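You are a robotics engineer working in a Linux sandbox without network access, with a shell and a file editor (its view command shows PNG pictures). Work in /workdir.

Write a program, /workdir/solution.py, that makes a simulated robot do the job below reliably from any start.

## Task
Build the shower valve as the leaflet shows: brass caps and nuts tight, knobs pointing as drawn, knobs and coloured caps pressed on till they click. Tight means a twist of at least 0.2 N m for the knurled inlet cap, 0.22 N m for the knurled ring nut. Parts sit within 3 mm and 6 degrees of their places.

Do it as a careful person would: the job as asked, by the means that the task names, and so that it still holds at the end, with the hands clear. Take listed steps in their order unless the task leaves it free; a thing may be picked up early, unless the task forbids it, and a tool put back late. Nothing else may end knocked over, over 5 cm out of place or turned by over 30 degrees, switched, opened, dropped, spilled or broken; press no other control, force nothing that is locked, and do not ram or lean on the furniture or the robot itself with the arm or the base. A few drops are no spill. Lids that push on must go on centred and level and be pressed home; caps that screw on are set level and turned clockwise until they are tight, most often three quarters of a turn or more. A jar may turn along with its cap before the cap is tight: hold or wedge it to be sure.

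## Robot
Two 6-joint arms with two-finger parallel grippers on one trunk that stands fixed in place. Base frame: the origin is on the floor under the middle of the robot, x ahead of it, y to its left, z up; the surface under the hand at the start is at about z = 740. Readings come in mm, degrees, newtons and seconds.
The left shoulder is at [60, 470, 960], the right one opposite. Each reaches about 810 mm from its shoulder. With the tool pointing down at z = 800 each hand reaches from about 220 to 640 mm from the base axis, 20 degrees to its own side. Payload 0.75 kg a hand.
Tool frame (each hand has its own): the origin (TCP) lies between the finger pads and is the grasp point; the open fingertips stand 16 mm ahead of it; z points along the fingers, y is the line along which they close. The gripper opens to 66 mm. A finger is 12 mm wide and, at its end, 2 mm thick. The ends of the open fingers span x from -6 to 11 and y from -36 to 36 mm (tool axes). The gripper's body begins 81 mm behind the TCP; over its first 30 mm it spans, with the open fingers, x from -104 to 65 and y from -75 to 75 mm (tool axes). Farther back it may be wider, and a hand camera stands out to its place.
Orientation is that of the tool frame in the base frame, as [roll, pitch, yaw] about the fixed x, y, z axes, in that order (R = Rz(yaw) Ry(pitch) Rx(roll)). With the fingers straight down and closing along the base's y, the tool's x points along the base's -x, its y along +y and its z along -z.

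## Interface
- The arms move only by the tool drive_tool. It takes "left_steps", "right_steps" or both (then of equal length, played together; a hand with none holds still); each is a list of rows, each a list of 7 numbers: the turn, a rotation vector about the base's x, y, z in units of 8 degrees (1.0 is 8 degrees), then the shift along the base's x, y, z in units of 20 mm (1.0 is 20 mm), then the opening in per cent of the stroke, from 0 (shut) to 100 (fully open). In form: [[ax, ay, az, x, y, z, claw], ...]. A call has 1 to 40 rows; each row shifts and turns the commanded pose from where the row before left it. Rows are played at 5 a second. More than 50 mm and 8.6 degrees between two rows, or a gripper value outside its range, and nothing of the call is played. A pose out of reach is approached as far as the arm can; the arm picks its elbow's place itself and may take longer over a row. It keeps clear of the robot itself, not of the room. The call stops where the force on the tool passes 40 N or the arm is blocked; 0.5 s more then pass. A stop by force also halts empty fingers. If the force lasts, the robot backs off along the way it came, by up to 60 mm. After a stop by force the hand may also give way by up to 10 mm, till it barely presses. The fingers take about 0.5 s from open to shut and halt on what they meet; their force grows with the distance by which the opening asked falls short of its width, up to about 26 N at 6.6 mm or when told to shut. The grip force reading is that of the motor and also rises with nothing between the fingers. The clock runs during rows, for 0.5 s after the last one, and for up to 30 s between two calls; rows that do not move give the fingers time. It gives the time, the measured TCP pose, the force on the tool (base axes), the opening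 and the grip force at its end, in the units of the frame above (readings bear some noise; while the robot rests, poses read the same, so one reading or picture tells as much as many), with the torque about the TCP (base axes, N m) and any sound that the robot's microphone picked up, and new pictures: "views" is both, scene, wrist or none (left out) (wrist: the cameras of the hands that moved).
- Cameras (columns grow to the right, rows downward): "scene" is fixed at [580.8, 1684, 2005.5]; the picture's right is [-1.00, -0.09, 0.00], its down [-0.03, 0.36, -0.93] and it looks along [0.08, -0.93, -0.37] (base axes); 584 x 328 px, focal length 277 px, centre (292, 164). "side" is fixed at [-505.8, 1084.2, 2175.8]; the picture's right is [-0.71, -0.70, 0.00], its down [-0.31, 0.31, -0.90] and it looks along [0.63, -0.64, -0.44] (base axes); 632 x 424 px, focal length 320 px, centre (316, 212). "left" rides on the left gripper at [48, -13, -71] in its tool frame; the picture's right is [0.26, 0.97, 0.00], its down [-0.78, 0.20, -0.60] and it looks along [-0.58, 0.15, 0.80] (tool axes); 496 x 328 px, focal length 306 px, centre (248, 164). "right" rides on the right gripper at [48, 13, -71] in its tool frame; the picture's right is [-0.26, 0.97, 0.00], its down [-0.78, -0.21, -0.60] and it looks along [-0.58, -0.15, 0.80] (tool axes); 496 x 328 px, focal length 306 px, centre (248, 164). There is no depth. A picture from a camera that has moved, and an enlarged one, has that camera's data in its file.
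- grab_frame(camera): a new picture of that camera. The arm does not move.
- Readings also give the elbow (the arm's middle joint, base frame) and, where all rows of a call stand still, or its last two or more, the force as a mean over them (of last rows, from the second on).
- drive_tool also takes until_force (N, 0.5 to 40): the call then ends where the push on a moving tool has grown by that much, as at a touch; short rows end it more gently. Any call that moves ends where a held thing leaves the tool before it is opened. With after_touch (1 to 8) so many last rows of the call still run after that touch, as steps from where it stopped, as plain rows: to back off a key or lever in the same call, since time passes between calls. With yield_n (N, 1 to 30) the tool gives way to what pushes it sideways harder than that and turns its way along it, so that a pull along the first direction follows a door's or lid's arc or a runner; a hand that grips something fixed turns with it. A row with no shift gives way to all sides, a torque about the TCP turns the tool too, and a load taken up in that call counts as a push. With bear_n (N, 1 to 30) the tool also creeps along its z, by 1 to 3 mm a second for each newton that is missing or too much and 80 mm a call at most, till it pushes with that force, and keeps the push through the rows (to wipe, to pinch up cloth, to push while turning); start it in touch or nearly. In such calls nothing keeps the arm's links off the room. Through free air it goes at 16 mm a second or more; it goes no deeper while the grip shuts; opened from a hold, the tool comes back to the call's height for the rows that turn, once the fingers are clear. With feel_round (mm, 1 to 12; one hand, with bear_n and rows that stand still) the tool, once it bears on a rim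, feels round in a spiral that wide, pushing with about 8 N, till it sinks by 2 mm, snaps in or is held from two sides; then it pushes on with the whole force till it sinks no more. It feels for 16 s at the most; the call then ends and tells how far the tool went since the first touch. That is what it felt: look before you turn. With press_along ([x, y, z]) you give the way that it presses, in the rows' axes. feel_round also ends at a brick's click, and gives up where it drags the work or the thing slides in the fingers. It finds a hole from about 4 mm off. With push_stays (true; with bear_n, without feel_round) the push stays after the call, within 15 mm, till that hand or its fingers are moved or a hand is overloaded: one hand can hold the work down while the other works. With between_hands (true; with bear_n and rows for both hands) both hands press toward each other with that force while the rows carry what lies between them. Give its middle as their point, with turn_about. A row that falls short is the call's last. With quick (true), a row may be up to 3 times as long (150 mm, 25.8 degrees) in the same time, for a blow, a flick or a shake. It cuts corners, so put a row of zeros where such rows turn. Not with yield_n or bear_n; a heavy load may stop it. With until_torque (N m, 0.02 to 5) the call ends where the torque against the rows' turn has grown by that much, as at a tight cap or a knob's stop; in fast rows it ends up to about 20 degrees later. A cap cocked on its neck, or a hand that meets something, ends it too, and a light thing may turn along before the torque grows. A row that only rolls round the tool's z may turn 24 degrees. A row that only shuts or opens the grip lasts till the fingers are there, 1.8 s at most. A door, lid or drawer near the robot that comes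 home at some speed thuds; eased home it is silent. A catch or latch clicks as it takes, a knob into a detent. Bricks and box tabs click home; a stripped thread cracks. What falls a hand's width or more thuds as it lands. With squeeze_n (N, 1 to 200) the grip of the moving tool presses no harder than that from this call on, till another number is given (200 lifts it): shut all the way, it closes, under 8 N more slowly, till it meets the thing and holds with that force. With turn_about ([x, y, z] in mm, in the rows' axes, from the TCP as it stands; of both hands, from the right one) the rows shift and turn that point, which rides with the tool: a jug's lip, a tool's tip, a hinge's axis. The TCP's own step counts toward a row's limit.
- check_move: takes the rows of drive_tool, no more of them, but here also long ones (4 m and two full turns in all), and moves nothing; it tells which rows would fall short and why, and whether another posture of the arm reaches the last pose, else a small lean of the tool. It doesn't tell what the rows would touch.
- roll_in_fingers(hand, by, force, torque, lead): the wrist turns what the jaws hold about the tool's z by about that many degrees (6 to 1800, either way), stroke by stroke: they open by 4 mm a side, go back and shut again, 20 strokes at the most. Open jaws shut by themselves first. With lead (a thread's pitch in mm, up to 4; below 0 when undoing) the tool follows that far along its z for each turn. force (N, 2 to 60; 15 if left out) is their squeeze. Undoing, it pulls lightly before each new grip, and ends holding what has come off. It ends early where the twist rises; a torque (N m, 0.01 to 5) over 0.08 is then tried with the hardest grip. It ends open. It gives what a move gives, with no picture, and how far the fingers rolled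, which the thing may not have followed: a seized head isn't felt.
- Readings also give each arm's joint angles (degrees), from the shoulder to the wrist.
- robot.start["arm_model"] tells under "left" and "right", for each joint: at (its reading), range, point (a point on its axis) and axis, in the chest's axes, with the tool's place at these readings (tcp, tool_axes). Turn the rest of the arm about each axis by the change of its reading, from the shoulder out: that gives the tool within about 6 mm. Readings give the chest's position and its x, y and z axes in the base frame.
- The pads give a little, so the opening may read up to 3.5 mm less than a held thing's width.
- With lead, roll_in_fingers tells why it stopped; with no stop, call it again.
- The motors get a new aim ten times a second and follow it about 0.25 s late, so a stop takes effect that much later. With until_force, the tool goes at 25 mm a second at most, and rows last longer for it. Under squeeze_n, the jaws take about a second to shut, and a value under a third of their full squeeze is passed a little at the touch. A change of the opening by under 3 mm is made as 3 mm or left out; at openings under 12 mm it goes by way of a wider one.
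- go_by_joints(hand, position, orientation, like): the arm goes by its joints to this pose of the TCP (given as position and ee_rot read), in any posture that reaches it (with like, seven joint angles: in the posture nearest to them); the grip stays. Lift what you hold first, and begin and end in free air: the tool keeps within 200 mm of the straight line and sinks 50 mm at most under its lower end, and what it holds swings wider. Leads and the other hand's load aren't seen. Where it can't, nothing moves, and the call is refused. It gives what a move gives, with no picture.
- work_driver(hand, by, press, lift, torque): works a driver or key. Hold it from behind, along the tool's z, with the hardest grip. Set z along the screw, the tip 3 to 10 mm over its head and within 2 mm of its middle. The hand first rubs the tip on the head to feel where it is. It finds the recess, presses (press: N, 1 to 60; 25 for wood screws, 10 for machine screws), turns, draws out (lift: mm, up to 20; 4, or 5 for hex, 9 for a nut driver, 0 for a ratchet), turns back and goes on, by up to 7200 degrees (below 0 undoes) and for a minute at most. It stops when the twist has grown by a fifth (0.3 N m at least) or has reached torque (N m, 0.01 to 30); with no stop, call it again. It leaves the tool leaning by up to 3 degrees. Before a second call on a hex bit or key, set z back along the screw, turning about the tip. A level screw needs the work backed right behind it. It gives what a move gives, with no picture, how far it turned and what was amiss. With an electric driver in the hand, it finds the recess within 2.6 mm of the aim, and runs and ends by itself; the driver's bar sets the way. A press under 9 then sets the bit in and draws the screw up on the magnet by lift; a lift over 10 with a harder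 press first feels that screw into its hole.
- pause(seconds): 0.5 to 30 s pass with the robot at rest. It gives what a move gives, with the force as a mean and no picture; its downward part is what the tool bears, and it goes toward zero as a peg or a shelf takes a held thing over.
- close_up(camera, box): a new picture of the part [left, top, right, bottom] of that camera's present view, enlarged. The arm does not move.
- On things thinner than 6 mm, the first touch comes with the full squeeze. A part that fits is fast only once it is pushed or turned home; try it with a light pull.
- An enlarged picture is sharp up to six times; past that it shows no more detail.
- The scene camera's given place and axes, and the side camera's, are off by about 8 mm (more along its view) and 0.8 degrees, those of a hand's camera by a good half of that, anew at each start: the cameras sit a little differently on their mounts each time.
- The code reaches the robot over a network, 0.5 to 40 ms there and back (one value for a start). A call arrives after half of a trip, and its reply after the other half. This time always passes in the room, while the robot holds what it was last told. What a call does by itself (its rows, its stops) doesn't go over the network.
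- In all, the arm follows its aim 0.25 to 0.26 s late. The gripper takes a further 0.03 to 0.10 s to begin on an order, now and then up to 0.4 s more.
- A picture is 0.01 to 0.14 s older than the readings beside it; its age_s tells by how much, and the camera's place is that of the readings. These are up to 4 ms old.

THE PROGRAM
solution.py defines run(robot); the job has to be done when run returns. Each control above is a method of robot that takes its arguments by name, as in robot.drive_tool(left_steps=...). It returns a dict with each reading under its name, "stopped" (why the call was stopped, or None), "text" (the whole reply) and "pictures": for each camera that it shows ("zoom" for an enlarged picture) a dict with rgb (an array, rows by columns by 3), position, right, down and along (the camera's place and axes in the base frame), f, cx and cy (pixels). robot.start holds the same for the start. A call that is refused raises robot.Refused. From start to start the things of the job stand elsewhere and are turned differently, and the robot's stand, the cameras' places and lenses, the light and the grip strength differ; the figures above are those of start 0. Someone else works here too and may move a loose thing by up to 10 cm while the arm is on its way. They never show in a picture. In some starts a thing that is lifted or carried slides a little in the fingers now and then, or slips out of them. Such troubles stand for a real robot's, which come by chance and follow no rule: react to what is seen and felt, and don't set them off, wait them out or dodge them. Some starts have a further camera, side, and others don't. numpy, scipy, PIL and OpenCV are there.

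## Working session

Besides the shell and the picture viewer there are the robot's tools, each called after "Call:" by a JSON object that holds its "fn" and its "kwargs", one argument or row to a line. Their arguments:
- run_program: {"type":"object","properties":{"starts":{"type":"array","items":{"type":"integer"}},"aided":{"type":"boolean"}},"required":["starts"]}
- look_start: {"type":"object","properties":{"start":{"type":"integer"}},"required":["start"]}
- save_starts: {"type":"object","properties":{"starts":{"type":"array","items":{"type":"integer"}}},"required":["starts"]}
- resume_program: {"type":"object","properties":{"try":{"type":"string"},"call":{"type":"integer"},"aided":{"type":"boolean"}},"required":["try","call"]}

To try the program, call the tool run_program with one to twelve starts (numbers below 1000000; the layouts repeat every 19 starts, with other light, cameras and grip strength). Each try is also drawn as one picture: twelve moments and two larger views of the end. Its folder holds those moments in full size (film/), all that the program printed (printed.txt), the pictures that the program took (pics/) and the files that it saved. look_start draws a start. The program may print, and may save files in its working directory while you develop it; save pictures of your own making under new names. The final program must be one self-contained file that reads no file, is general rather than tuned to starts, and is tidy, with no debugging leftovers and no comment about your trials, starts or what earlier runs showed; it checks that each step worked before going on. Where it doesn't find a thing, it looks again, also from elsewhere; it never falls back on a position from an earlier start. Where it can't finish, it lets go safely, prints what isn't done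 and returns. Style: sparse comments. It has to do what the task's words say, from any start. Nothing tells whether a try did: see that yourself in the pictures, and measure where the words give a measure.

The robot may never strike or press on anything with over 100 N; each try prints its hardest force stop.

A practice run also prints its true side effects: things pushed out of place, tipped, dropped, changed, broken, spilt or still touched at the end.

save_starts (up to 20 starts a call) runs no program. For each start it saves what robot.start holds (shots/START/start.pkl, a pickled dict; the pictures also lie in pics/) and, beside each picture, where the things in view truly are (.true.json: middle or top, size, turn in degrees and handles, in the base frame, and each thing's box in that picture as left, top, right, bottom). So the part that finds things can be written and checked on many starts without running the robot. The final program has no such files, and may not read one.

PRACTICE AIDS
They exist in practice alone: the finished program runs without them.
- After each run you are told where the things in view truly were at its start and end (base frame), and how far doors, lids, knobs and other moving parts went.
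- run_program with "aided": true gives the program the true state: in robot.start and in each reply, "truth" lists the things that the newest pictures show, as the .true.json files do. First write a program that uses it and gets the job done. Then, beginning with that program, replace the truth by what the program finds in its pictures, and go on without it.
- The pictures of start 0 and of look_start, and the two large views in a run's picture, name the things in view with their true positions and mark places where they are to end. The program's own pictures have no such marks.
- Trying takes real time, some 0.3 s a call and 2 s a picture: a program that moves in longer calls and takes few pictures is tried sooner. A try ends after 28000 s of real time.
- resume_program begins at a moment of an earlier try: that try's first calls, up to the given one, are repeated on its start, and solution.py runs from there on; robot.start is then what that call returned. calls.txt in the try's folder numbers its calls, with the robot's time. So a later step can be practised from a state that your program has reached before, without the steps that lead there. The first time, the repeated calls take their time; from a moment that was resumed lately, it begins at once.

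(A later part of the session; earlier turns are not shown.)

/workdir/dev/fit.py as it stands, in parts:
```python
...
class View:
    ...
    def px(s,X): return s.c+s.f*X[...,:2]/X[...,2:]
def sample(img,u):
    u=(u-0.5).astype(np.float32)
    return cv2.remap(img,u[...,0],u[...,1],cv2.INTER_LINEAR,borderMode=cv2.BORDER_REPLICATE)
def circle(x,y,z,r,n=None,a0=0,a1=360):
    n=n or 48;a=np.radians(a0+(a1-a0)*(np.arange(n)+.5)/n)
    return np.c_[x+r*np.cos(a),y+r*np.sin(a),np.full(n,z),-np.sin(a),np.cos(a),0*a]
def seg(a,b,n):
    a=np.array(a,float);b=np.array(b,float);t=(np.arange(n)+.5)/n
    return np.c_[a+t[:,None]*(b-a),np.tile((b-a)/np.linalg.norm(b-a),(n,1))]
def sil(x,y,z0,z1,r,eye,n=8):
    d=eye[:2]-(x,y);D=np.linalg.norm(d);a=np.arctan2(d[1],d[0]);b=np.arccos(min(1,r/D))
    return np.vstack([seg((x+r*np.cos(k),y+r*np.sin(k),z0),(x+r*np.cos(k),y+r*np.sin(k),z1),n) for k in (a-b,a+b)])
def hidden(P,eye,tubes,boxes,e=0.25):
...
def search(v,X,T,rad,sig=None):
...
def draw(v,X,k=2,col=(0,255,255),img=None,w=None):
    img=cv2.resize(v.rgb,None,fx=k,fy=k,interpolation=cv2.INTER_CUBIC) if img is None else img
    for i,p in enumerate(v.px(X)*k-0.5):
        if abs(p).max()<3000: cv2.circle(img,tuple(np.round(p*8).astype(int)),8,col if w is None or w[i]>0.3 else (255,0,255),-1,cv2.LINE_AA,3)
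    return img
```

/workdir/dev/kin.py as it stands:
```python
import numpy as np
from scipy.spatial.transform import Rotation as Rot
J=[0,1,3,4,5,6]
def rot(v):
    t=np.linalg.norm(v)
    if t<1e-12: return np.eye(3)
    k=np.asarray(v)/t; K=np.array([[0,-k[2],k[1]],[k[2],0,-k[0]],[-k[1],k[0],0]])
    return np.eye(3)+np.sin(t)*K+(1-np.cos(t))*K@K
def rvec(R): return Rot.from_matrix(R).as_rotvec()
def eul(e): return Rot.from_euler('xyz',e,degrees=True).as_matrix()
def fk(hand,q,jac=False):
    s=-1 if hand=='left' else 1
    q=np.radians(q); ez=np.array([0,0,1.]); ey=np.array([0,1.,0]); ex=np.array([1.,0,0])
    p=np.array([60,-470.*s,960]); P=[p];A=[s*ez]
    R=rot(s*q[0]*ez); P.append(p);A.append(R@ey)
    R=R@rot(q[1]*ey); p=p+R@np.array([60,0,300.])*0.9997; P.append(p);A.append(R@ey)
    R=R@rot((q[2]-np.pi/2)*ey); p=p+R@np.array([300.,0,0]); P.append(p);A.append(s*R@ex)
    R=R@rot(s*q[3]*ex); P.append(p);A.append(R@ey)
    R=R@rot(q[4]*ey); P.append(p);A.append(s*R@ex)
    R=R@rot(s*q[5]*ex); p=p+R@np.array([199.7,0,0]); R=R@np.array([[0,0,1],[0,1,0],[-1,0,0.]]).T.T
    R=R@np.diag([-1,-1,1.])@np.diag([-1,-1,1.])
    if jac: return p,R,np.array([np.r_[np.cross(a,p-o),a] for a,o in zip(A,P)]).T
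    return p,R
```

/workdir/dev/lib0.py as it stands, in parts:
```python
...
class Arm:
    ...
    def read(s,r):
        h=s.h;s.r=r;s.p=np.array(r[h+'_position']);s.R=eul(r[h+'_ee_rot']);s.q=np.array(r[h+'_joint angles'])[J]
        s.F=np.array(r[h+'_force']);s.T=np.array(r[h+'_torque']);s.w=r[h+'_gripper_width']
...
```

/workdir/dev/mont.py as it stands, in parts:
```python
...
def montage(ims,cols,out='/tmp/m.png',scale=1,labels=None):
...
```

View /tmp/m1.png

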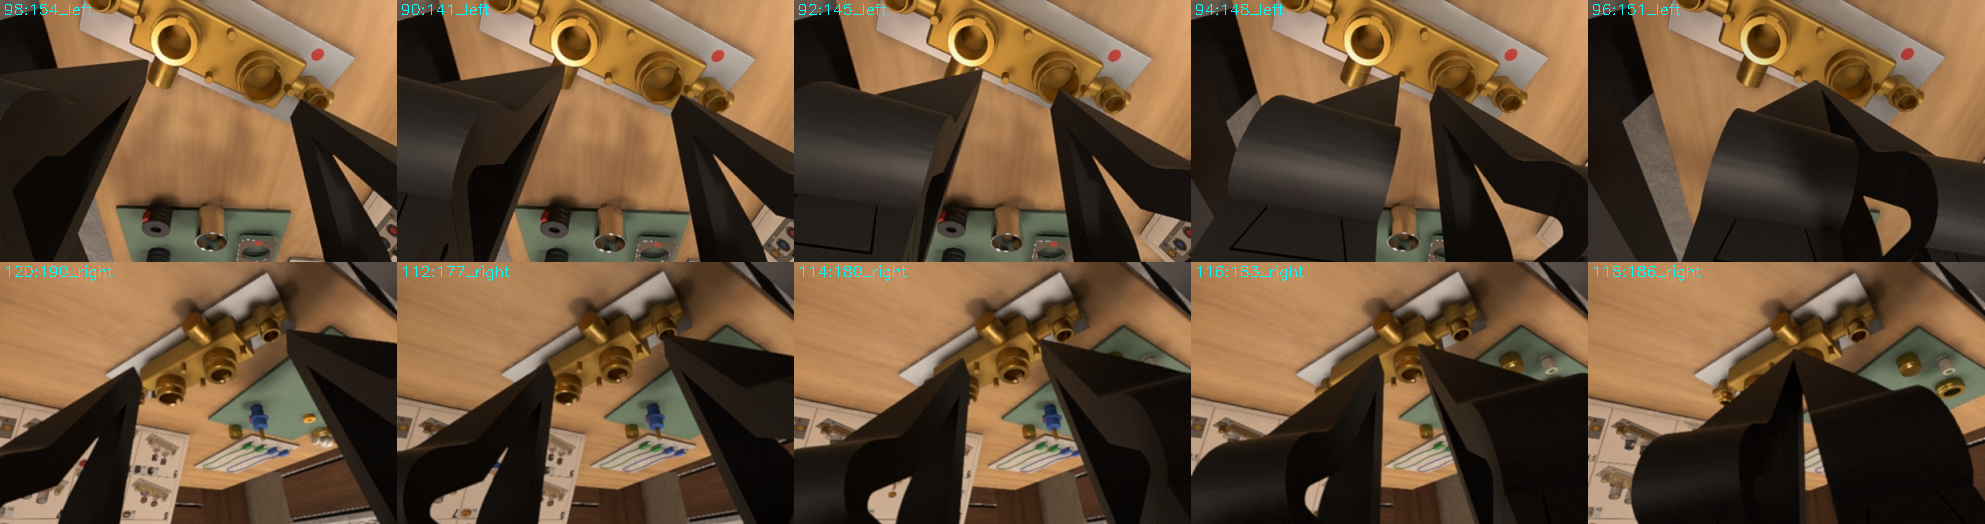

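View /tmp/m.png

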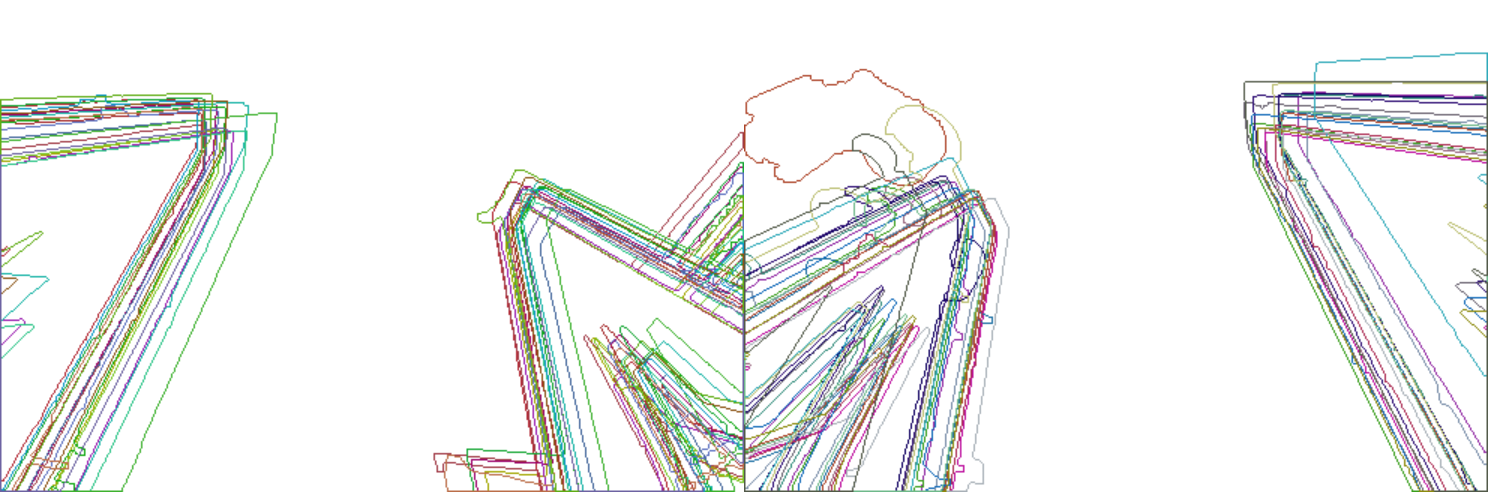

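```bash
cd /workdir/dev && python3 - <<'EOF'
import pickle,numpy as np,cv2
from mont import montage
np.set_printoptions(precision=2,suppress=True,linewidth=200)
Hs=np.zeros((300,300));
for s in range(19):
    st=pickle.load(open(f'../shots/{s}/start.pkl','rb'));o=[]
    for h in('left','right'):
        im=cv2.GaussianBlur(st['pictures'][h]['rgb'].astype(np.float32),(0,0),0.8);l=np.log(im+8);a=l[...,0]-l[...,1];b=l[...,2]-l[...,1];g=im[...,1]
        w=(a>0.15)&(a<0.45)&(b<-0.15)&(b>-0.6)&(g>80);gr=(a<-0.03)&(a>-0.35)&(abs(b+0.12)<0.2)&(g>60)
        m=lambda k:np.array([np.median(a[k]),np.median(b[k]),np.median(g[k])/100])
        o+=[m(w),m(gr)]
        k=g>35;wa,wb,_=m(w)
        Hs+=np.histogram2d(b[k]-wb-0.33,a[k]-wa+0.28,300,[[-2,1.5],[-1.75,1.75]])[0]
    print(s,*o)
im=cv2.applyColorMap(np.uint8(np.clip(np.log1p(Hs)*30,0,255)),cv2.COLORMAP_JET)[...,::-1];im=cv2.resize(im,(700,700),interpolation=0).copy()
for v in np.arange(-1.5,1.6,0.5):
    x=int((v+1.75)*200);y=int((v+2)*200);cv2.line(im,(x,0),(x,700),(90,90,90));cv2.line(im,(0,y),(700,y),(90,90,90));cv2.putText(im,f'a{v}',(x,12),0,0.4,(255,255,255));cv2.putText(im,f'b{v}',(0,y),0,0.4,(255,255,255))
montage([im],1)
EOF
```

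```text
0 [ 0.24 -0.32  1.56] [-0.13 -0.14  1.38] [ 0.27 -0.35  1.26] [-0.12 -0.17  1.13]
1 [ 0.25 -0.39  1.47] [-0.1  -0.22  1.33] [ 0.29 -0.38  1.67] [-0.05 -0.24  1.49]
2 [ 0.27 -0.38  1.75] [-0.07 -0.2   1.58] [ 0.3  -0.38  1.51] [-0.06 -0.22  1.2 ]
3 [ 0.27 -0.38  1.46] [-0.09 -0.19  1.36] [ 0.3  -0.4   1.32] [-0.09 -0.22  1.16]
4 [ 0.29 -0.4   1.48] [-0.08 -0.22  1.26] [ 0.34 -0.44  1.32] [-0.04 -0.25  1.02]
5 [ 0.28 -0.4   1.33] [-0.09 -0.21  1.25] [ 0.29 -0.42  1.33] [-0.09 -0.24  1.14]
6 [ 0.23 -0.4   1.39] [-0.14 -0.21  1.31] [ 0.27 -0.43  1.39] [-0.1  -0.26  1.07]
7 [ 0.26 -0.37  1.33] [-0.11 -0.18  1.2 ] [ 0.32 -0.37  1.35] [-0.05 -0.22  1.16]
8 [ 0.25 -0.4   1.27] [-0.11 -0.22  1.05] [ 0.29 -0.42  1.24] [-0.08 -0.24  1.04]
9 [ 0.24 -0.38  1.48] [-0.13 -0.2   1.35] [ 0.29 -0.43  1.3 ] [-0.09 -0.26  1.13]
10 [ 0.25 -0.36  1.29] [-0.13 -0.18  1.16] [ 0.28 -0.37  1.19] [-0.11 -0.19  0.93]
11 [ 0.28 -0.4   1.43] [-0.09 -0.21  1.22] [ 0.27 -0.42  1.16] [-0.12 -0.19  0.96]
12 [ 0.23 -0.38  1.63] [-0.13 -0.19  1.52] [ 0.28 -0.4   1.3 ] [-0.09 -0.24  1.05]
13 [ 0.27 -0.37  1.49] [-0.1  -0.19  1.37] [ 0.29 -0.37  1.26] [-0.08 -0.21  0.91]
14 [ 0.3  -0.38  1.59] [-0.05 -0.21  1.41] [ 0.29 -0.38  1.38] [-0.08 -0.22  1.03]
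15 [ 0.28 -0.43  1.64] [-0.08 -0.25  1.38] [ 0.3  -0.42  1.24] [-0.08 -0.25  1.09]
16 [ 0.2  -0.35  1.51] [-0.16 -0.17  1.27] [ 0.23 -0.34  1.51] [-0.14 -0.17  1.27]
17 [ 0.16 -0.31  1.16] [-0.23 -0.08  1.45] [ 0.33 -0.41  1.37] [-0.06 -0.27  0.91]
18 [ 0.24 -0.37  1.49] [-0.12 -0.19  1.3 ] [ 0.26 -0.39  1.26] [-0.12 -0.2   1.18]
```

View /tmp/m.png

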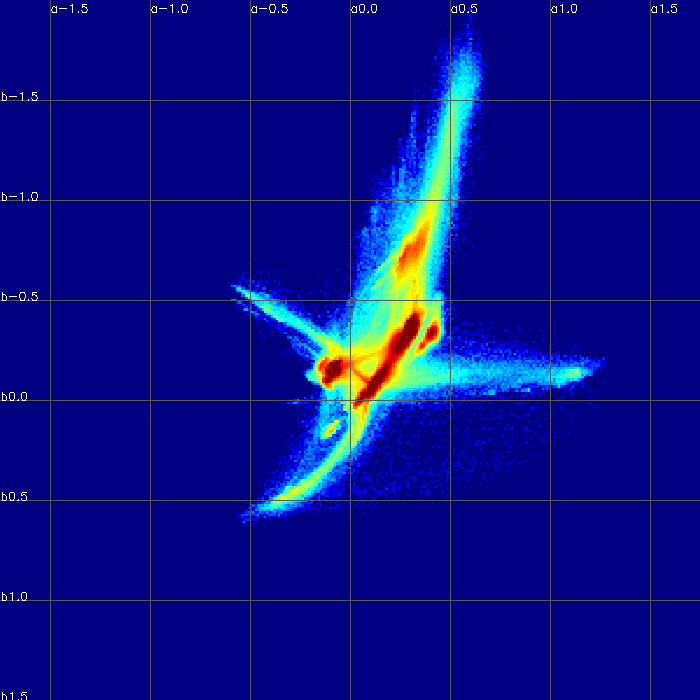

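```bash
cd /workdir/dev && cat > geo_body.py <<'EOF'
from fit import *
import pickle,sys
from mont import montage
np.set_printoptions(precision=2,suppress=True,linewidth=200)
G=dict(py=45,pz=3,dx=91.7,dy=-31.5,dr=5.5,sx=38,sz=60,sro=16.5,src=15.7,srb=19,szb=49,rT=14,rF=11.5,ix=102,iz=40,iro=10,iri=7.6,izb=28,irb=13,bx=76,by=25,bz=36,pnx=69.8,pny=19.9,pnz=49,pnr=3,f=1.0,k=0.0)
def model(g,eye):
    E=[];T=[];Bx=[((-125,-g['py'],0),(125,g['py'],g['pz'])),((-g['bx'],-g['by'],0),(g['bx'],g['by'],g['bz'])),((-125,-10,0),(125,10,25)),((27,0,8),(49,54,29))]
    c=[(-125,-g['py']),(125,-g['py']),(125,g['py']),(-125,g['py'])]
    for i in range(4): E.append(seg((*c[i],g['pz']),(*c[(i+1)%4],g['pz']),[60,24][i%2]))
    for s in(-1,1):
        E.append(circle(s*g['dx'],g['dy'],g['pz'],g['dr'],24))
        ri=g['rT'] if s<0 else g['rF'];x=s*g['sx']
        E+=[circle(x,0,g['sz'],g['src'],40,-70,250),circle(x,0,g['sz'],ri+0.7,40,-70,250),sil(x,0,g['szb'],g['sz']-1,g['sro'],eye),sil(x,0,g['bz'],g['szb']-1,g['srb'],eye),circle(x,0,g['bz'],g['srb']),circle(x,0,g['szb']-1,g['srb'])]
        T+=[(x,0,30,g['sz'],ri+1,g['src']),(x,0,30,g['sz']-1,ri,g['sro']),(x,0,30,g['szb']-1,ri,g['srb'])]
        x=s*g['ix'];E+=[circle(x,0,g['iz'],g['iri']+0.7,32),circle(x,0,g['iz']-0.7,g['iro'],32),sil(x,0,g['izb'],g['iz'],g['iro'],eye),circle(x,0,g['izb'],g['irb'])];T+=[(x,0,3,g['iz']-.7,g['iri'],g['iro']),(x,0,3,g['izb'],g['iri'],g['irb'])]
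        for x,y in((s*g['pnx'],0),(0,s*g['pny'])):
            E+=[circle(x,y,g['pnz'],g['pnr'],12),sil(x,y,g['bz'],g['pnz'],g['pnr'],eye,5),circle(x,y,g['bz'],g['pnr'],12)];T.append((x,y,30,g['pnz'],0,g['pnr']))
    return np.vstack(E),T,Bx
def chroma(v):
    l=np.log(cv2.GaussianBlur(v.rgb.astype(np.float32),(0,0),0.8)+8);return l[...,0]-l[...,1],l[...,2]-l[...,1],l[...,1]
def fmask(v):
    m=cv2.morphologyEx((v.rgb.max(2)<75).astype(np.uint8),cv2.MORPH_OPEN,np.ones((7,7)));a,b,_=chroma(v);m&=b>-0.6
    return cv2.dilate(cv2.morphologyEx(m,cv2.MORPH_OPEN,np.ones((7,7))),np.ones((9,9))).astype(np.float32)
def coarse(v,R,t):
    a,b,l=chroma(v);ok=1-v.mask
    maps=[np.tanh((-b-0.62)*8)*ok,np.tanh((b+0.25)*10)*ok*(a>-0.02),np.tanh((a-0.5)*8)*ok*6,np.tanh((b-0.15)*8)*ok*6]
    eye=-R.T@t;_,T,B=model(G,eye)
    g=lambda x0,x1,y0,y1,z,s=3:np.array([(x,y,z) for x in np.arange(x0,x1+.1,s) for y in np.arange(y0,y1+.1,s)])
    P=[np.vstack([g(-76,76,-25,25,36),g(-125,-76,-9,9,25),g(76,125,-9,9,25),g(28,48,25,54,28),g(-52,-24,-14,14,60),g(24,52,-14,14,60),g(-76,76,-25,-25,5),g(-76,76,25,25,5),g(-76,76,-25,-25,20),g(-76,76,25,25,20)]),g(-124,124,-44,44,3.1),g(-95,-88,-35,-28,3.1,2),g(88,95,-35,-28,3.1,2)]
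    P[1:]=[p[~hidden(p,eye,T,B)] for p in P[1:]];best=(-1e9,)
    for yaw in np.arange(-8,8.1,2):
        Rn=R@rot([0,0,np.radians(yaw)]);D=np.array([(x,y,0) for x in np.arange(-24,25,2) for y in np.arange(-24,25,2)])@R.T
        sc=0
        for m,p in zip(maps,P):
            if len(p):
                u=v.px(p@Rn.T+t+D[:,None]);sc=sc+(sample(m.astype(np.float32),u)*((u>0)&(u<(496,328))).all(2)).sum(1)
        if sc.max()>best[0]:best=(sc.max(),Rn,t+D[sc.argmax()])
    return best[1:]
def proj(v,X,g):
    n=X[:,:2]/X[:,2:];return v.c+v.f*g['f']*n*(1+g['k']*(n**2).sum(1,keepdims=True))
def station(vs,R,t,g,rad,K=()):
    eye=-R.T@t;E,T,B=model(g,eye);vis=~hidden(E[:,:3],eye,T,B);E=E[vis];X=E[:,:3]@R.T+t
    gs=[dict(g,**{k:g[k]+1e-3}) for k in K];Xs=[model(h,eye)[0][vis,:3]@R.T+t for h in gs]
    A=[];r=[];W=[]
    for v in vs:
        f0=v.f;v.f*=g['f'];u,n,w=search(v,X,E[:,3:]@R.T,np.clip(rad*v.f/t[2],2,14));v.f=f0
        u0=proj(v,X,g);e=((u-u0)*n).sum(1)
        dn=np.c_[n,-(n*X[:,:2]).sum(1)/X[:,2]]*v.f/X[:,2:]
        A.append(np.c_[dn,np.cross(X-t,dn),np.array([((proj(v,x,h)-u0)*n).sum(1)*1e3 for x,h in zip(Xs,gs)]).reshape(len(K),len(X)).T]);r.append(e)
        s=max(0.5,rad*v.f/t[2]/3);W.append(w/(1+(e/s)**2)**1.5/s**2)
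    return np.vstack(A),np.concatenate(r),np.concatenate(W)
def solve(vs,R,t,g,rads):
    for rad in rads:
        A,r,W=station(vs,R,t,g,rad);d=np.linalg.solve(A.T@(A*W[:,None])+np.diag([.05]*3+[1000]*3),A.T@(W*r));t=t+d[:3];R=rot(d[3:])@R
    return R,t
if __name__=='__main__':
    L=[l for l in pickle.load(open('../runs/008_start13/log.pkl','rb')) if 'pic' in l]
    Rb=rot([0,0,np.radians(158)]);pb=np.array([365,123,740])-Rb@[0,4.5,0]
    S=[]
    for i in list(range(0,90,3))+list(range(100,112,3)):
        vs=[View(L[j]['pic']) for j in(i,i+1,i+2)]
        for v in vs:v.mask=fmask(v)
        v=vs[0];R,t=coarse(v,v.R.T@Rb,v.R.T@(pb-v.p));R,t=solve(vs[:1],R,t,G,[5,5,4,4,3,3,2,2]);R,t=solve(vs,R,t,G,[2,2,1.5,1.5]);S.append([vs,R,t,L[i]])
    K=[k for k in G if k not in('bx','by','pz','f','k')]
    for rad in [2,2,1.5,1.5,1,1,.7,.7,.7,.5,.5,.5]:
        if rad==.5:K=[k for k in G if k not in('bx','by','pz','k')]
        H=np.eye(len(K));b=np.zeros(len(K))
        for s in S:
            s[1:3]=solve(s[0],s[1],s[2],G,[rad]);A,r,W=station(s[0],s[1],s[2],G,rad,K);M=A.T@(A*W[:,None]);y=A.T@(W*r);C=M[6:,:6]@np.linalg.inv(M[:6,:6]);H+=M[6:,6:]-C@M[:6,6:];b+=y[6:]-C@y[:6]
        for k,d in zip(K,np.linalg.solve(H,b)):G[k]+=d
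    print({k:round(float(v),3) for k,v in G.items()})
    pickle.dump((G,[(s[1],s[2],s[3]) for s in S]),open('/tmp/S.pkl','wb'))
    ims=[]
    for i,j in ((0,0),(1,1),(13,2),(31,1)):
        vs,R,t,_=S[i];eye=-R.T@t;E,T,B=model(G,eye);E=E[~hidden(E[:,:3],eye,T,B)];vs[j].f*=G['f'];ims.append(draw(vs[j],E[:,:3]@R.T+t))
    montage(ims,2)
EOF
time python3 geo_body.py
```

```text
{'py': 44.333, 'pz': 3.0, 'dx': 90.739, 'dy': -31.874, 'dr': 5.664, 'sx': 37.632, 'sz': 57.519, 'sro': 16.575, 'src': 16.102, 'srb': 19.192, 'szb': 49.371, 'rT': 13.999, 'rF': 11.18, 'ix': 101.667, 'iz': 37.916, 'iro': 9.958, 'iri': 7.083, 'izb': 24.245, 'irb': 13.255, 'bx': 76.0, 'by': 25.0, 'bz': 33.647, 'pnx': 68.602, 'pny': 19.849, 'pnz': 47.204, 'pnr': 3.068, 'f': 0.998, 'k': 0.0}
real	0m59.348s
user	1m23.796s
sys	0m2.073s
```

View /tmp/m.png

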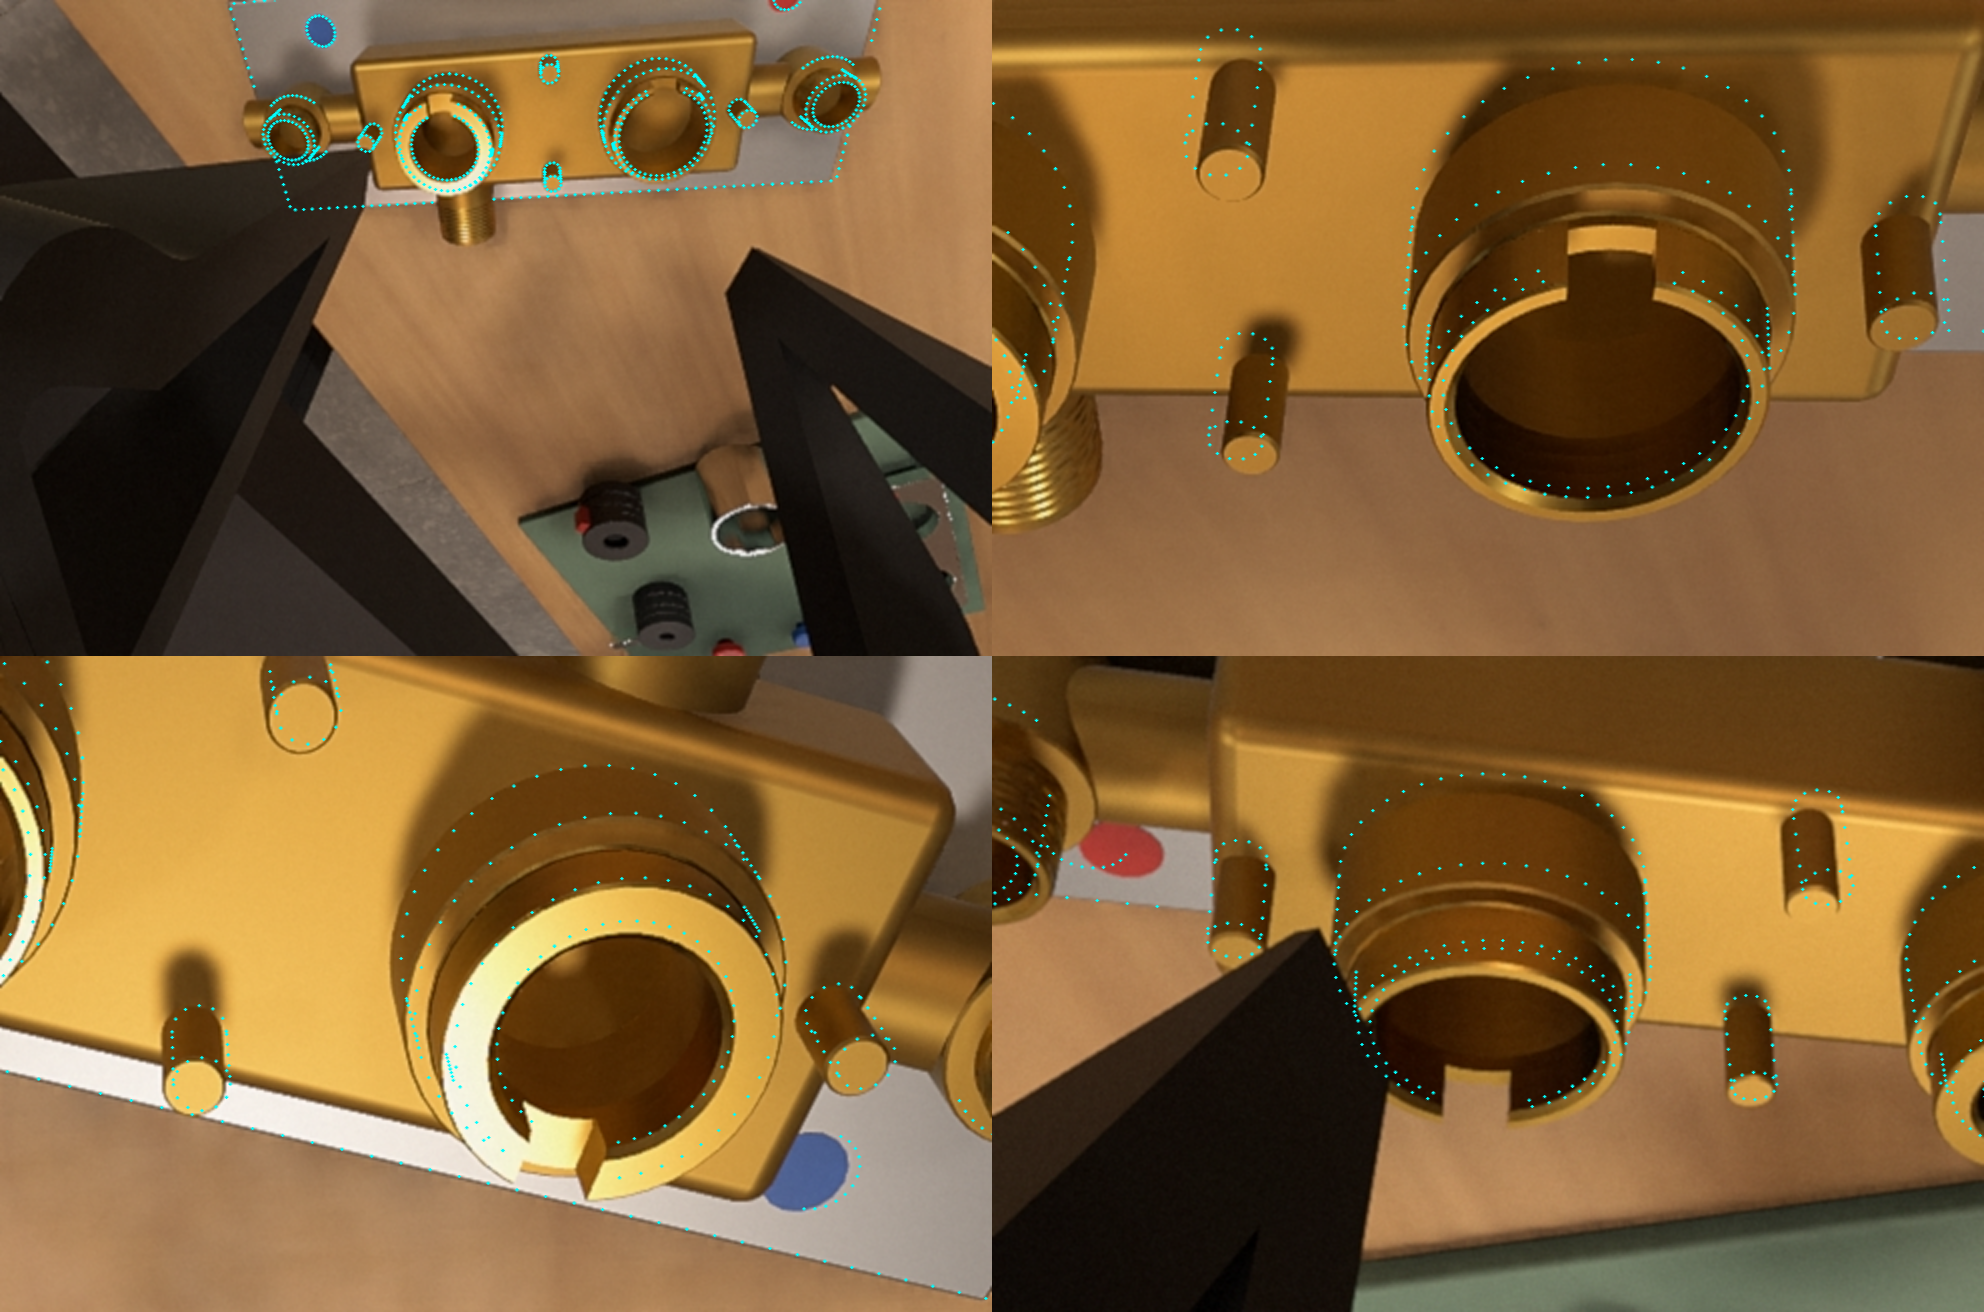

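```bash
cd /workdir/dev && python3 - <<'EOF'
import pickle,cv2
from mont import montage
L=[l for l in pickle.load(open('../runs/008_start13/log.pkl','rb')) if 'pic' in l]
ims=[]
for i in (0,3,36,39):
    ims.append(cv2.resize(L[i]['pic']['rgb'][:130],None,fx=3,fy=3,interpolation=cv2.INTER_CUBIC))
montage(ims,1)
EOF
```

```text
(no output)
```

View /tmp/m.png

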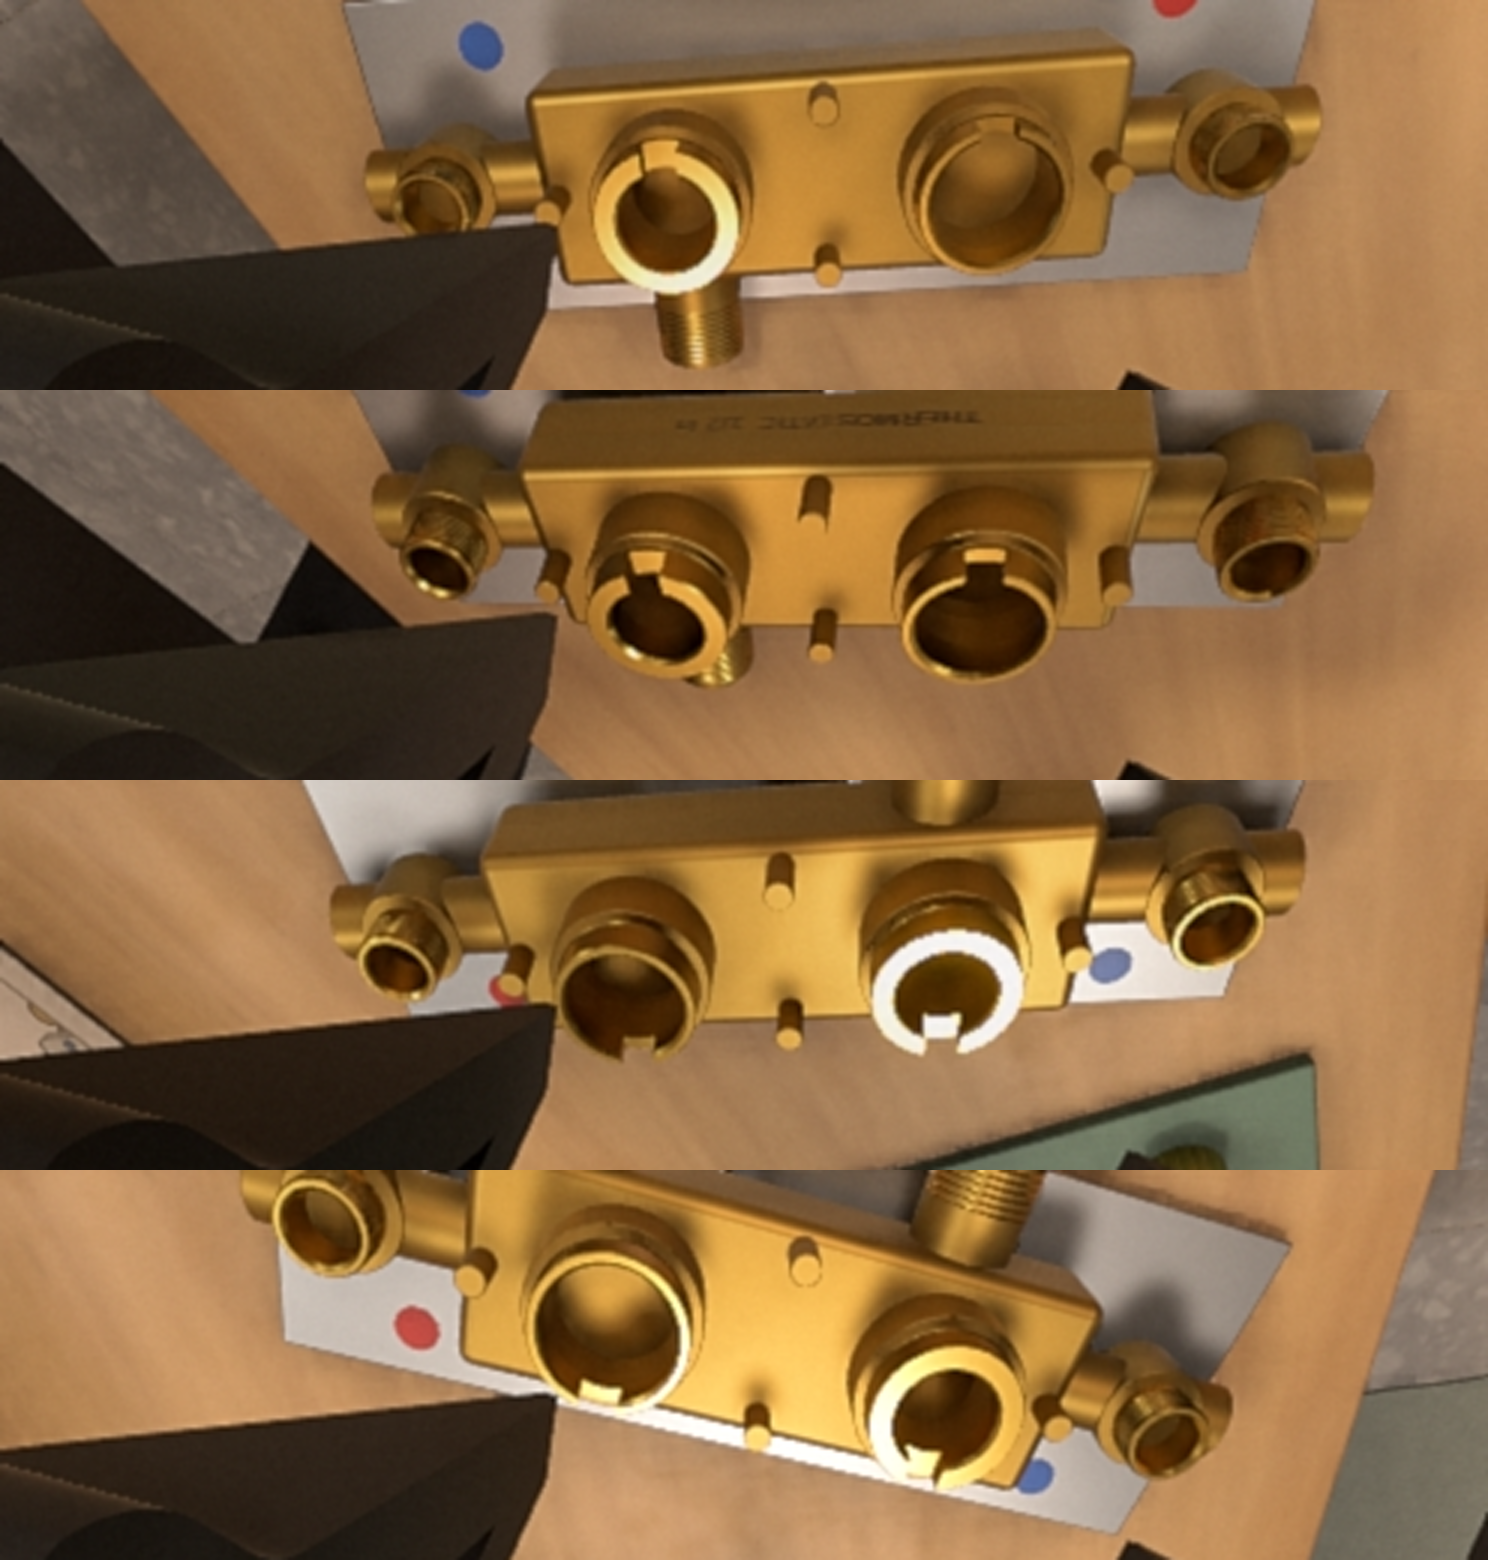

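```bash
cd /workdir/dev && cat > /tmp/a.py <<'EOF'
import sys;sys.path.insert(0,'/workdir/dev')
from geo_body import *
from scipy.optimize import least_squares
L=[l for l in pickle.load(open('../runs/008_start13/log.pkl','rb')) if 'pic' in l]
O=[(0,(0,0),dict(bd=(481,46),cBm=(343,4),cRp=(1248,270),iR=(1249,154),iB=(434,207),sT=(995,203),sF=(666,227),pmx=(1119,178),ppx=(548,212),pmy=(823,111),ppy=(828,273),kBm=(530,96),kRm=(1133,53),kRp=(1105,255),kBp=(566,281),fBm=(554,69),fRm=(1100,29))),
(3,(0,390),dict(iR=(1265,569),iB=(438,570),sT=(979,630),sF=(657,625),pmx=(1118,590),ppx=(547,589),pmy=(813,514),ppy=(821,652),bmy=(818,487),bpy=(824,617),bmx=(1113,556),kBm=(524,469),kRm=(1156,461),kRp=(1110,626),cRp=(1281,605))),
(36,(0,780),dict(bd=(1110,965),iR=(397,968),iB=(1217,928),sT=(627,1002),sF=(948,990),pmx=(511,984),ppx=(1076,958),ppy=(778,896),pmy=(790,1037),bpy=(780,865),bmy=(790,1007),cBm=(1224,995),kRp=(483,857),kBp=(1104,824),kBm=(1066,1006))),
(39,(0,1170),dict(rd=(417,1328),cRm=(285,1339),cBp=(1290,1245),cBm=(1117,1533),iR=(322,1221),iB=(1167,1439),sT=(611,1335),sF=(947,1415),pmx=(472,1279),ppx=(1055,1427),ppy=(805,1269),pmy=(758,1438),kBp=(1102,1310),kRm=(462,1357),kBm=(1016,1487)))]
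K=['dx','dy','sx','ix','iz','pnx','pny','pnz','bz','py','sz','bx','by']
def pts(g):
    pz=4
    P=dict(rd=(-g['dx'],g['dy'],pz),bd=(g['dx'],g['dy'],pz),iR=(-g['ix'],0,g['iz']),iB=(g['ix'],0,g['iz']),sT=(-g['sx'],0,g['sz']),sF=(g['sx'],0,g['sz']),pmx=(-g['pnx'],0,g['pnz']),ppx=(g['pnx'],0,g['pnz']),pmy=(0,-g['pny'],g['pnz']),ppy=(0,g['pny'],g['pnz']),bmx=(-g['pnx'],0,g['bz']),bmy=(0,-g['pny'],g['bz']),bpy=(0,g['pny'],g['bz']))
    for a,s in(('R',-1),('B',1)):
        for b,u in(('m',-1),('p',1)):
            P['c'+a+b]=(s*125,u*g['py'],pz);P['k'+a+b]=(s*g['bx'],u*g['by'],g['bz']-1);P['f'+a+b]=(s*g['bx'],u*g['by'],pz)
    return P
Rb=rot([0,0,np.radians(158)]);pb=np.array([365,123,740])-Rb@[0,4.5,0]
Vs={i:View(L[i]['pic']) for i,_,_ in O}
def res(x):
    g=dict(G,**dict(zip(K,x[24:])));P=pts(g);r=[]
    for j,(i,o,d) in enumerate(O):
        v=Vs[i];y=x[6*j:6*j+6]
        for k,u in d.items():
            X=v.R.T@(rot(y[3:])@Rb@P[k]+pb+y[:3]-v.p);r+=list(v.px(X)-(np.array(u)-o)/3)
    return np.array(r)
s=least_squares(res,np.r_[np.zeros(24),[G[k] for k in K]],loss='soft_l1',f_scale=.4);print(s.fun.std(),s.x[:24].reshape(4,6)*[1,1,1,57,57,57],{k:round(float(v),1) for k,v in zip(K,s.x[24:])})
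EOF
python3 /tmp/a.py
```

```text
0.6440418817961308 [[ 10.62  -9.92  -6.1   -1.2   -1.01   1.67]
 [ 10.36 -11.81  -4.66  -1.05  -0.33   1.93]
 [-11.39   7.27  -7.81   0.46   0.01   1.67]
 [-14.13   1.29  -6.64  -0.04   0.63   1.78]] {'dx': 90.4, 'dy': -32.1, 'sx': 38.0, 'ix': 101.9, 'iz': 38.7, 'pnx': 68.8, 'pny': 19.8, 'pnz': 47.8, 'bz': 34.7, 'py': 44.2, 'sz': 59.1, 'bx': 72.2, 'by': 24.2}
```

```bash
cd /workdir/dev && python3 - <<'EOF'
s=open('/tmp/a.py').read()
s=s.replace("'bx','by']","'bx','by','f','k']").replace("v.px(X)-","proj(v,X[None],g)[0]-").replace("round(float(v),1)","round(float(v),3)")
s+='''
i=0
for _,_,d in O:
    print({k:s.fun[i+2*j:i+2*j+2].round(1).tolist() for j,k in enumerate(d)});i+=2*len(d)
'''
exec(s)
EOF
```

```text
0.6259539665613061 [[  8.88 -13.45 -11.52  -1.6   -0.6    1.54]
 [  7.41 -16.88  -8.03  -1.4   -0.09   1.78]
 [ -8.94  11.83 -11.98   0.82  -0.22   1.56]
 [-13.82   5.32 -11.52   0.54   0.43   1.76]] {'dx': 90.668, 'dy': -31.844, 'sx': 38.435, 'ix': 102.266, 'iz': 38.689, 'pnx': 69.414, 'pny': 19.912, 'pnz': 47.331, 'bz': 34.146, 'py': 43.906, 'sz': 58.744, 'bx': 72.739, 'by': 24.24, 'f': 1.016, 'k': 0.025}
{'bd': [0.4, -0.4], 'cBm': [0.3, -0.3], 'cRp': [-0.0, -0.5], 'iR': [0.2, 1.0], 'iB': [-0.5, 0.4], 'sT': [-0.4, -0.3], 'sF': [-0.0, -1.8], 'pmx': [-0.1, -0.1], 'ppx': [0.3, 0.2], 'pmy': [0.4, -0.1], 'ppy': [-0.0, 0.1], 'kBm': [-0.5, 0.3], 'kRm': [0.2, 0.1], 'kRp': [-1.0, -0.9], 'kBp': [-0.2, 0.2], 'fBm': [-0.3, 0.7], 'fRm': [0.4, 0.3]}
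{'iR': [0.6, -0.4], 'iB': [0.0, -1.3], 'sT': [-0.2, -0.3], 'sF': [-0.1, -0.1], 'pmx': [-0.4, 1.5], 'ppx': [0.3, 0.5], 'pmy': [0.1, 3.6], 'ppy': [-0.0, -0.1], 'bmy': [0.3, -0.2], 'bpy': [0.5, -0.5], 'bmx': [0.3, -0.3], 'kBm': [-1.7, 0.6], 'kRm': [-0.1, -0.2], 'kRp': [-1.4, 0.6], 'cRp': [-0.1, 0.3]}
{'bd': [0.1, -0.0], 'iR': [0.2, -0.1], 'iB': [-0.3, 0.1], 'sT': [-0.8, 1.0], 'sF': [-0.3, 0.5], 'pmx': [0.2, -0.5], 'ppx': [0.6, -0.4], 'ppy': [0.5, -0.6], 'pmy': [-0.3, 0.1], 'bpy': [0.6, -0.2], 'bmy': [0.2, -0.1], 'cBm': [-0.1, 0.0], 'kRp': [-0.4, 1.5], 'kBp': [-0.0, -0.2], 'kBm': [-0.2, 0.2]}
{'rd': [-0.1, -0.2], 'cRm': [-0.6, -0.1], 'cBp': [-0.1, -0.2], 'cBm': [0.3, -0.0], 'iR': [0.9, 1.8], 'iB': [0.1, 0.4], 'sT': [-0.6, -0.4], 'sF': [-0.2, 0.7], 'pmx': [-0.1, -0.0], 'ppx': [0.9, -0.3], 'ppy': [0.4, -0.0], 'pmy': [0.1, -0.7], 'kBp': [-0.2, -0.1], 'kRm': [0.4, 0.2], 'kBm': [-0.9, 0.3]}
```

```bash
cd /workdir/dev && cat >> fit.py <<'EOF'
def ridges(v,blur):
    if not hasattr(v,'_r'):
        gx=cv2.Sobel(v.lab,-1,1,0)/8;gy=cv2.Sobel(v.lab,-1,0,1)/8
        xx,xy,yy=(gx*gx).sum(2),(gx*gy).sum(2),(gy*gy).sum(2)
        ang=0.5*np.arctan2(2*xy,xx-yy);m=np.sqrt(0.5*(xx+yy+np.hypot(xx-yy,2*xy)))
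        Y,X=np.indices(m.shape,dtype=np.float32);c,s=np.cos(ang),np.sin(ang)
        top=(m>=cv2.remap(m,X+c,Y+s,1))&(m>=cv2.remap(m,X-c,Y-s,1))
        e=top*np.clip((m-0.7)/2.5,0,1)
        if v.mask is not None:e=e*(v.mask==0)
        v._r={0:np.float32([e*np.cos(ang-k*np.pi/12)**16 for k in range(12)])}
    if blur not in v._r:
        m=np.tanh(np.float32([cv2.GaussianBlur(e,(0,0),blur) for e in v._r[0]])*blur*3.5)
        v._r[blur]=m-0.7*m.mean(0)
    return v._r[blur]
def escore(v,X,T,blur):
    u=v.px(X);t=T[...,:2]*X[...,2:]-X[...,:2]*T[...,2:]
    k=np.round(np.arctan2(t[...,0],-t[...,1])*12/np.pi).astype(int)%12
    i=u.astype(int);ok=(u[...,0]>=0)&(u[...,0]<496)&(u[...,1]>=0)&(u[...,1]<328)
    return (ridges(v,blur)[k,np.clip(i[...,1],0,327),np.clip(i[...,0],0,495)]*ok).sum(-1)
def cem(v,E,R,t,sd,blurs,n=300,rng=np.random.default_rng(0)):
    mu=np.zeros(6);C=np.diag(np.square(sd));E=E.astype(np.float32)
    for b in blurs:
        x=rng.multivariate_normal(mu,C,n);x[0]=mu;Rs=(Rot.from_rotvec(x[:,3:]).as_matrix()@R).transpose(0,2,1).astype(np.float32)
        s=escore(v,E[:,:3]@Rs+(t+x[:,None,:3]).astype(np.float32),E[:,3:]@Rs,b)
        top=x[np.argsort(-s)[:n//10]];d=top-mu;C=0.2*C+0.8*d.T@d/len(d);mu=top.mean(0)
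    return rot(mu[3:])@R,t+mu[:3],s.max()
EOF
python3 - <<'EOF'
s=open('geo_body.py').read()
s=s.replace(s[s.index("G=dict("):s.index("def model")],"G=dict(py=44,pz=5,dx=90,dy=-32,dr=5.6,sx=38,sz=60,sro=16.6,src=16.5,srb=19.2,szb=51,rT=13.5,rF=10.7,ix=102,iz=40,iro=10,iri=7.3,izb=27,irb=13.2,bx=72,by=24,bz=36,pnx=69,pny=20,pnz=49,pnr=3,f=1.0,k=0.0)\n")
s=s.replace("R,t=solve(vs[:1],R,t,G,[5,5,4,4,3,3,2,2]);R,t=solve(vs,R,t,G,[2,2,1.5,1.5])","""eye=-R.T@t;E,T,B=model(G,eye);E=E[~hidden(E[:,:3],eye,T,B)][::2]
        R,t,sc=max((cem(v,E,R,t,[3,3,6,.03,.03,.02],[4,4,3,3,2,2,2,1.3,1.3,1.3,1,1,1]) for _ in range(2)),key=lambda r:r[2]);print(int(sc),end=' ')
        R,t=solve(vs,R,t,G,[1,1,1,.7])""").replace("[2,2,1.5,1.5,1,1,.7,.7,.7,.5,.5,.5]","[1.5,1.5,1,1,.7,.7,.7,.5,.5,.5]").replace(",3.1",",5.1").replace("[0,4.5,0]","[0,5.5,0]")
open('geo_body.py','w').write(s)
EOF
export OPENBLAS_NUM_THREADS=1; time python3 geo_body.py
```

```text
167 154 157 150 163 147 123 142 129 144 144 143 177 193 163 125 115 117 171 186 143 138 152 156 160 159 155 157 159 158 134 139 161 134 {'py': 44.692, 'pz': 5.0, 'dx': 90.526, 'dy': -32.215, 'dr': 5.761, 'sx': 38.222, 'sz': 60.281, 'sro': 16.946, 'src': 17.041, 'srb': 19.843, 'szb': 51.651, 'rT': 14.037, 'rF': 11.066, 'ix': 102.385, 'iz': 40.382, 'iro': 10.046, 'iri': 7.345, 'izb': 26.233, 'irb': 13.362, 'bx': 72.0, 'by': 24.0, 'bz': 35.119, 'pnx': 69.16, 'pny': 20.136, 'pnz': 48.487, 'pnr': 3.194, 'f': 0.998, 'k': 0.0}
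real	1m5.334s
user	1m3.101s
sys	0m3.122s
```

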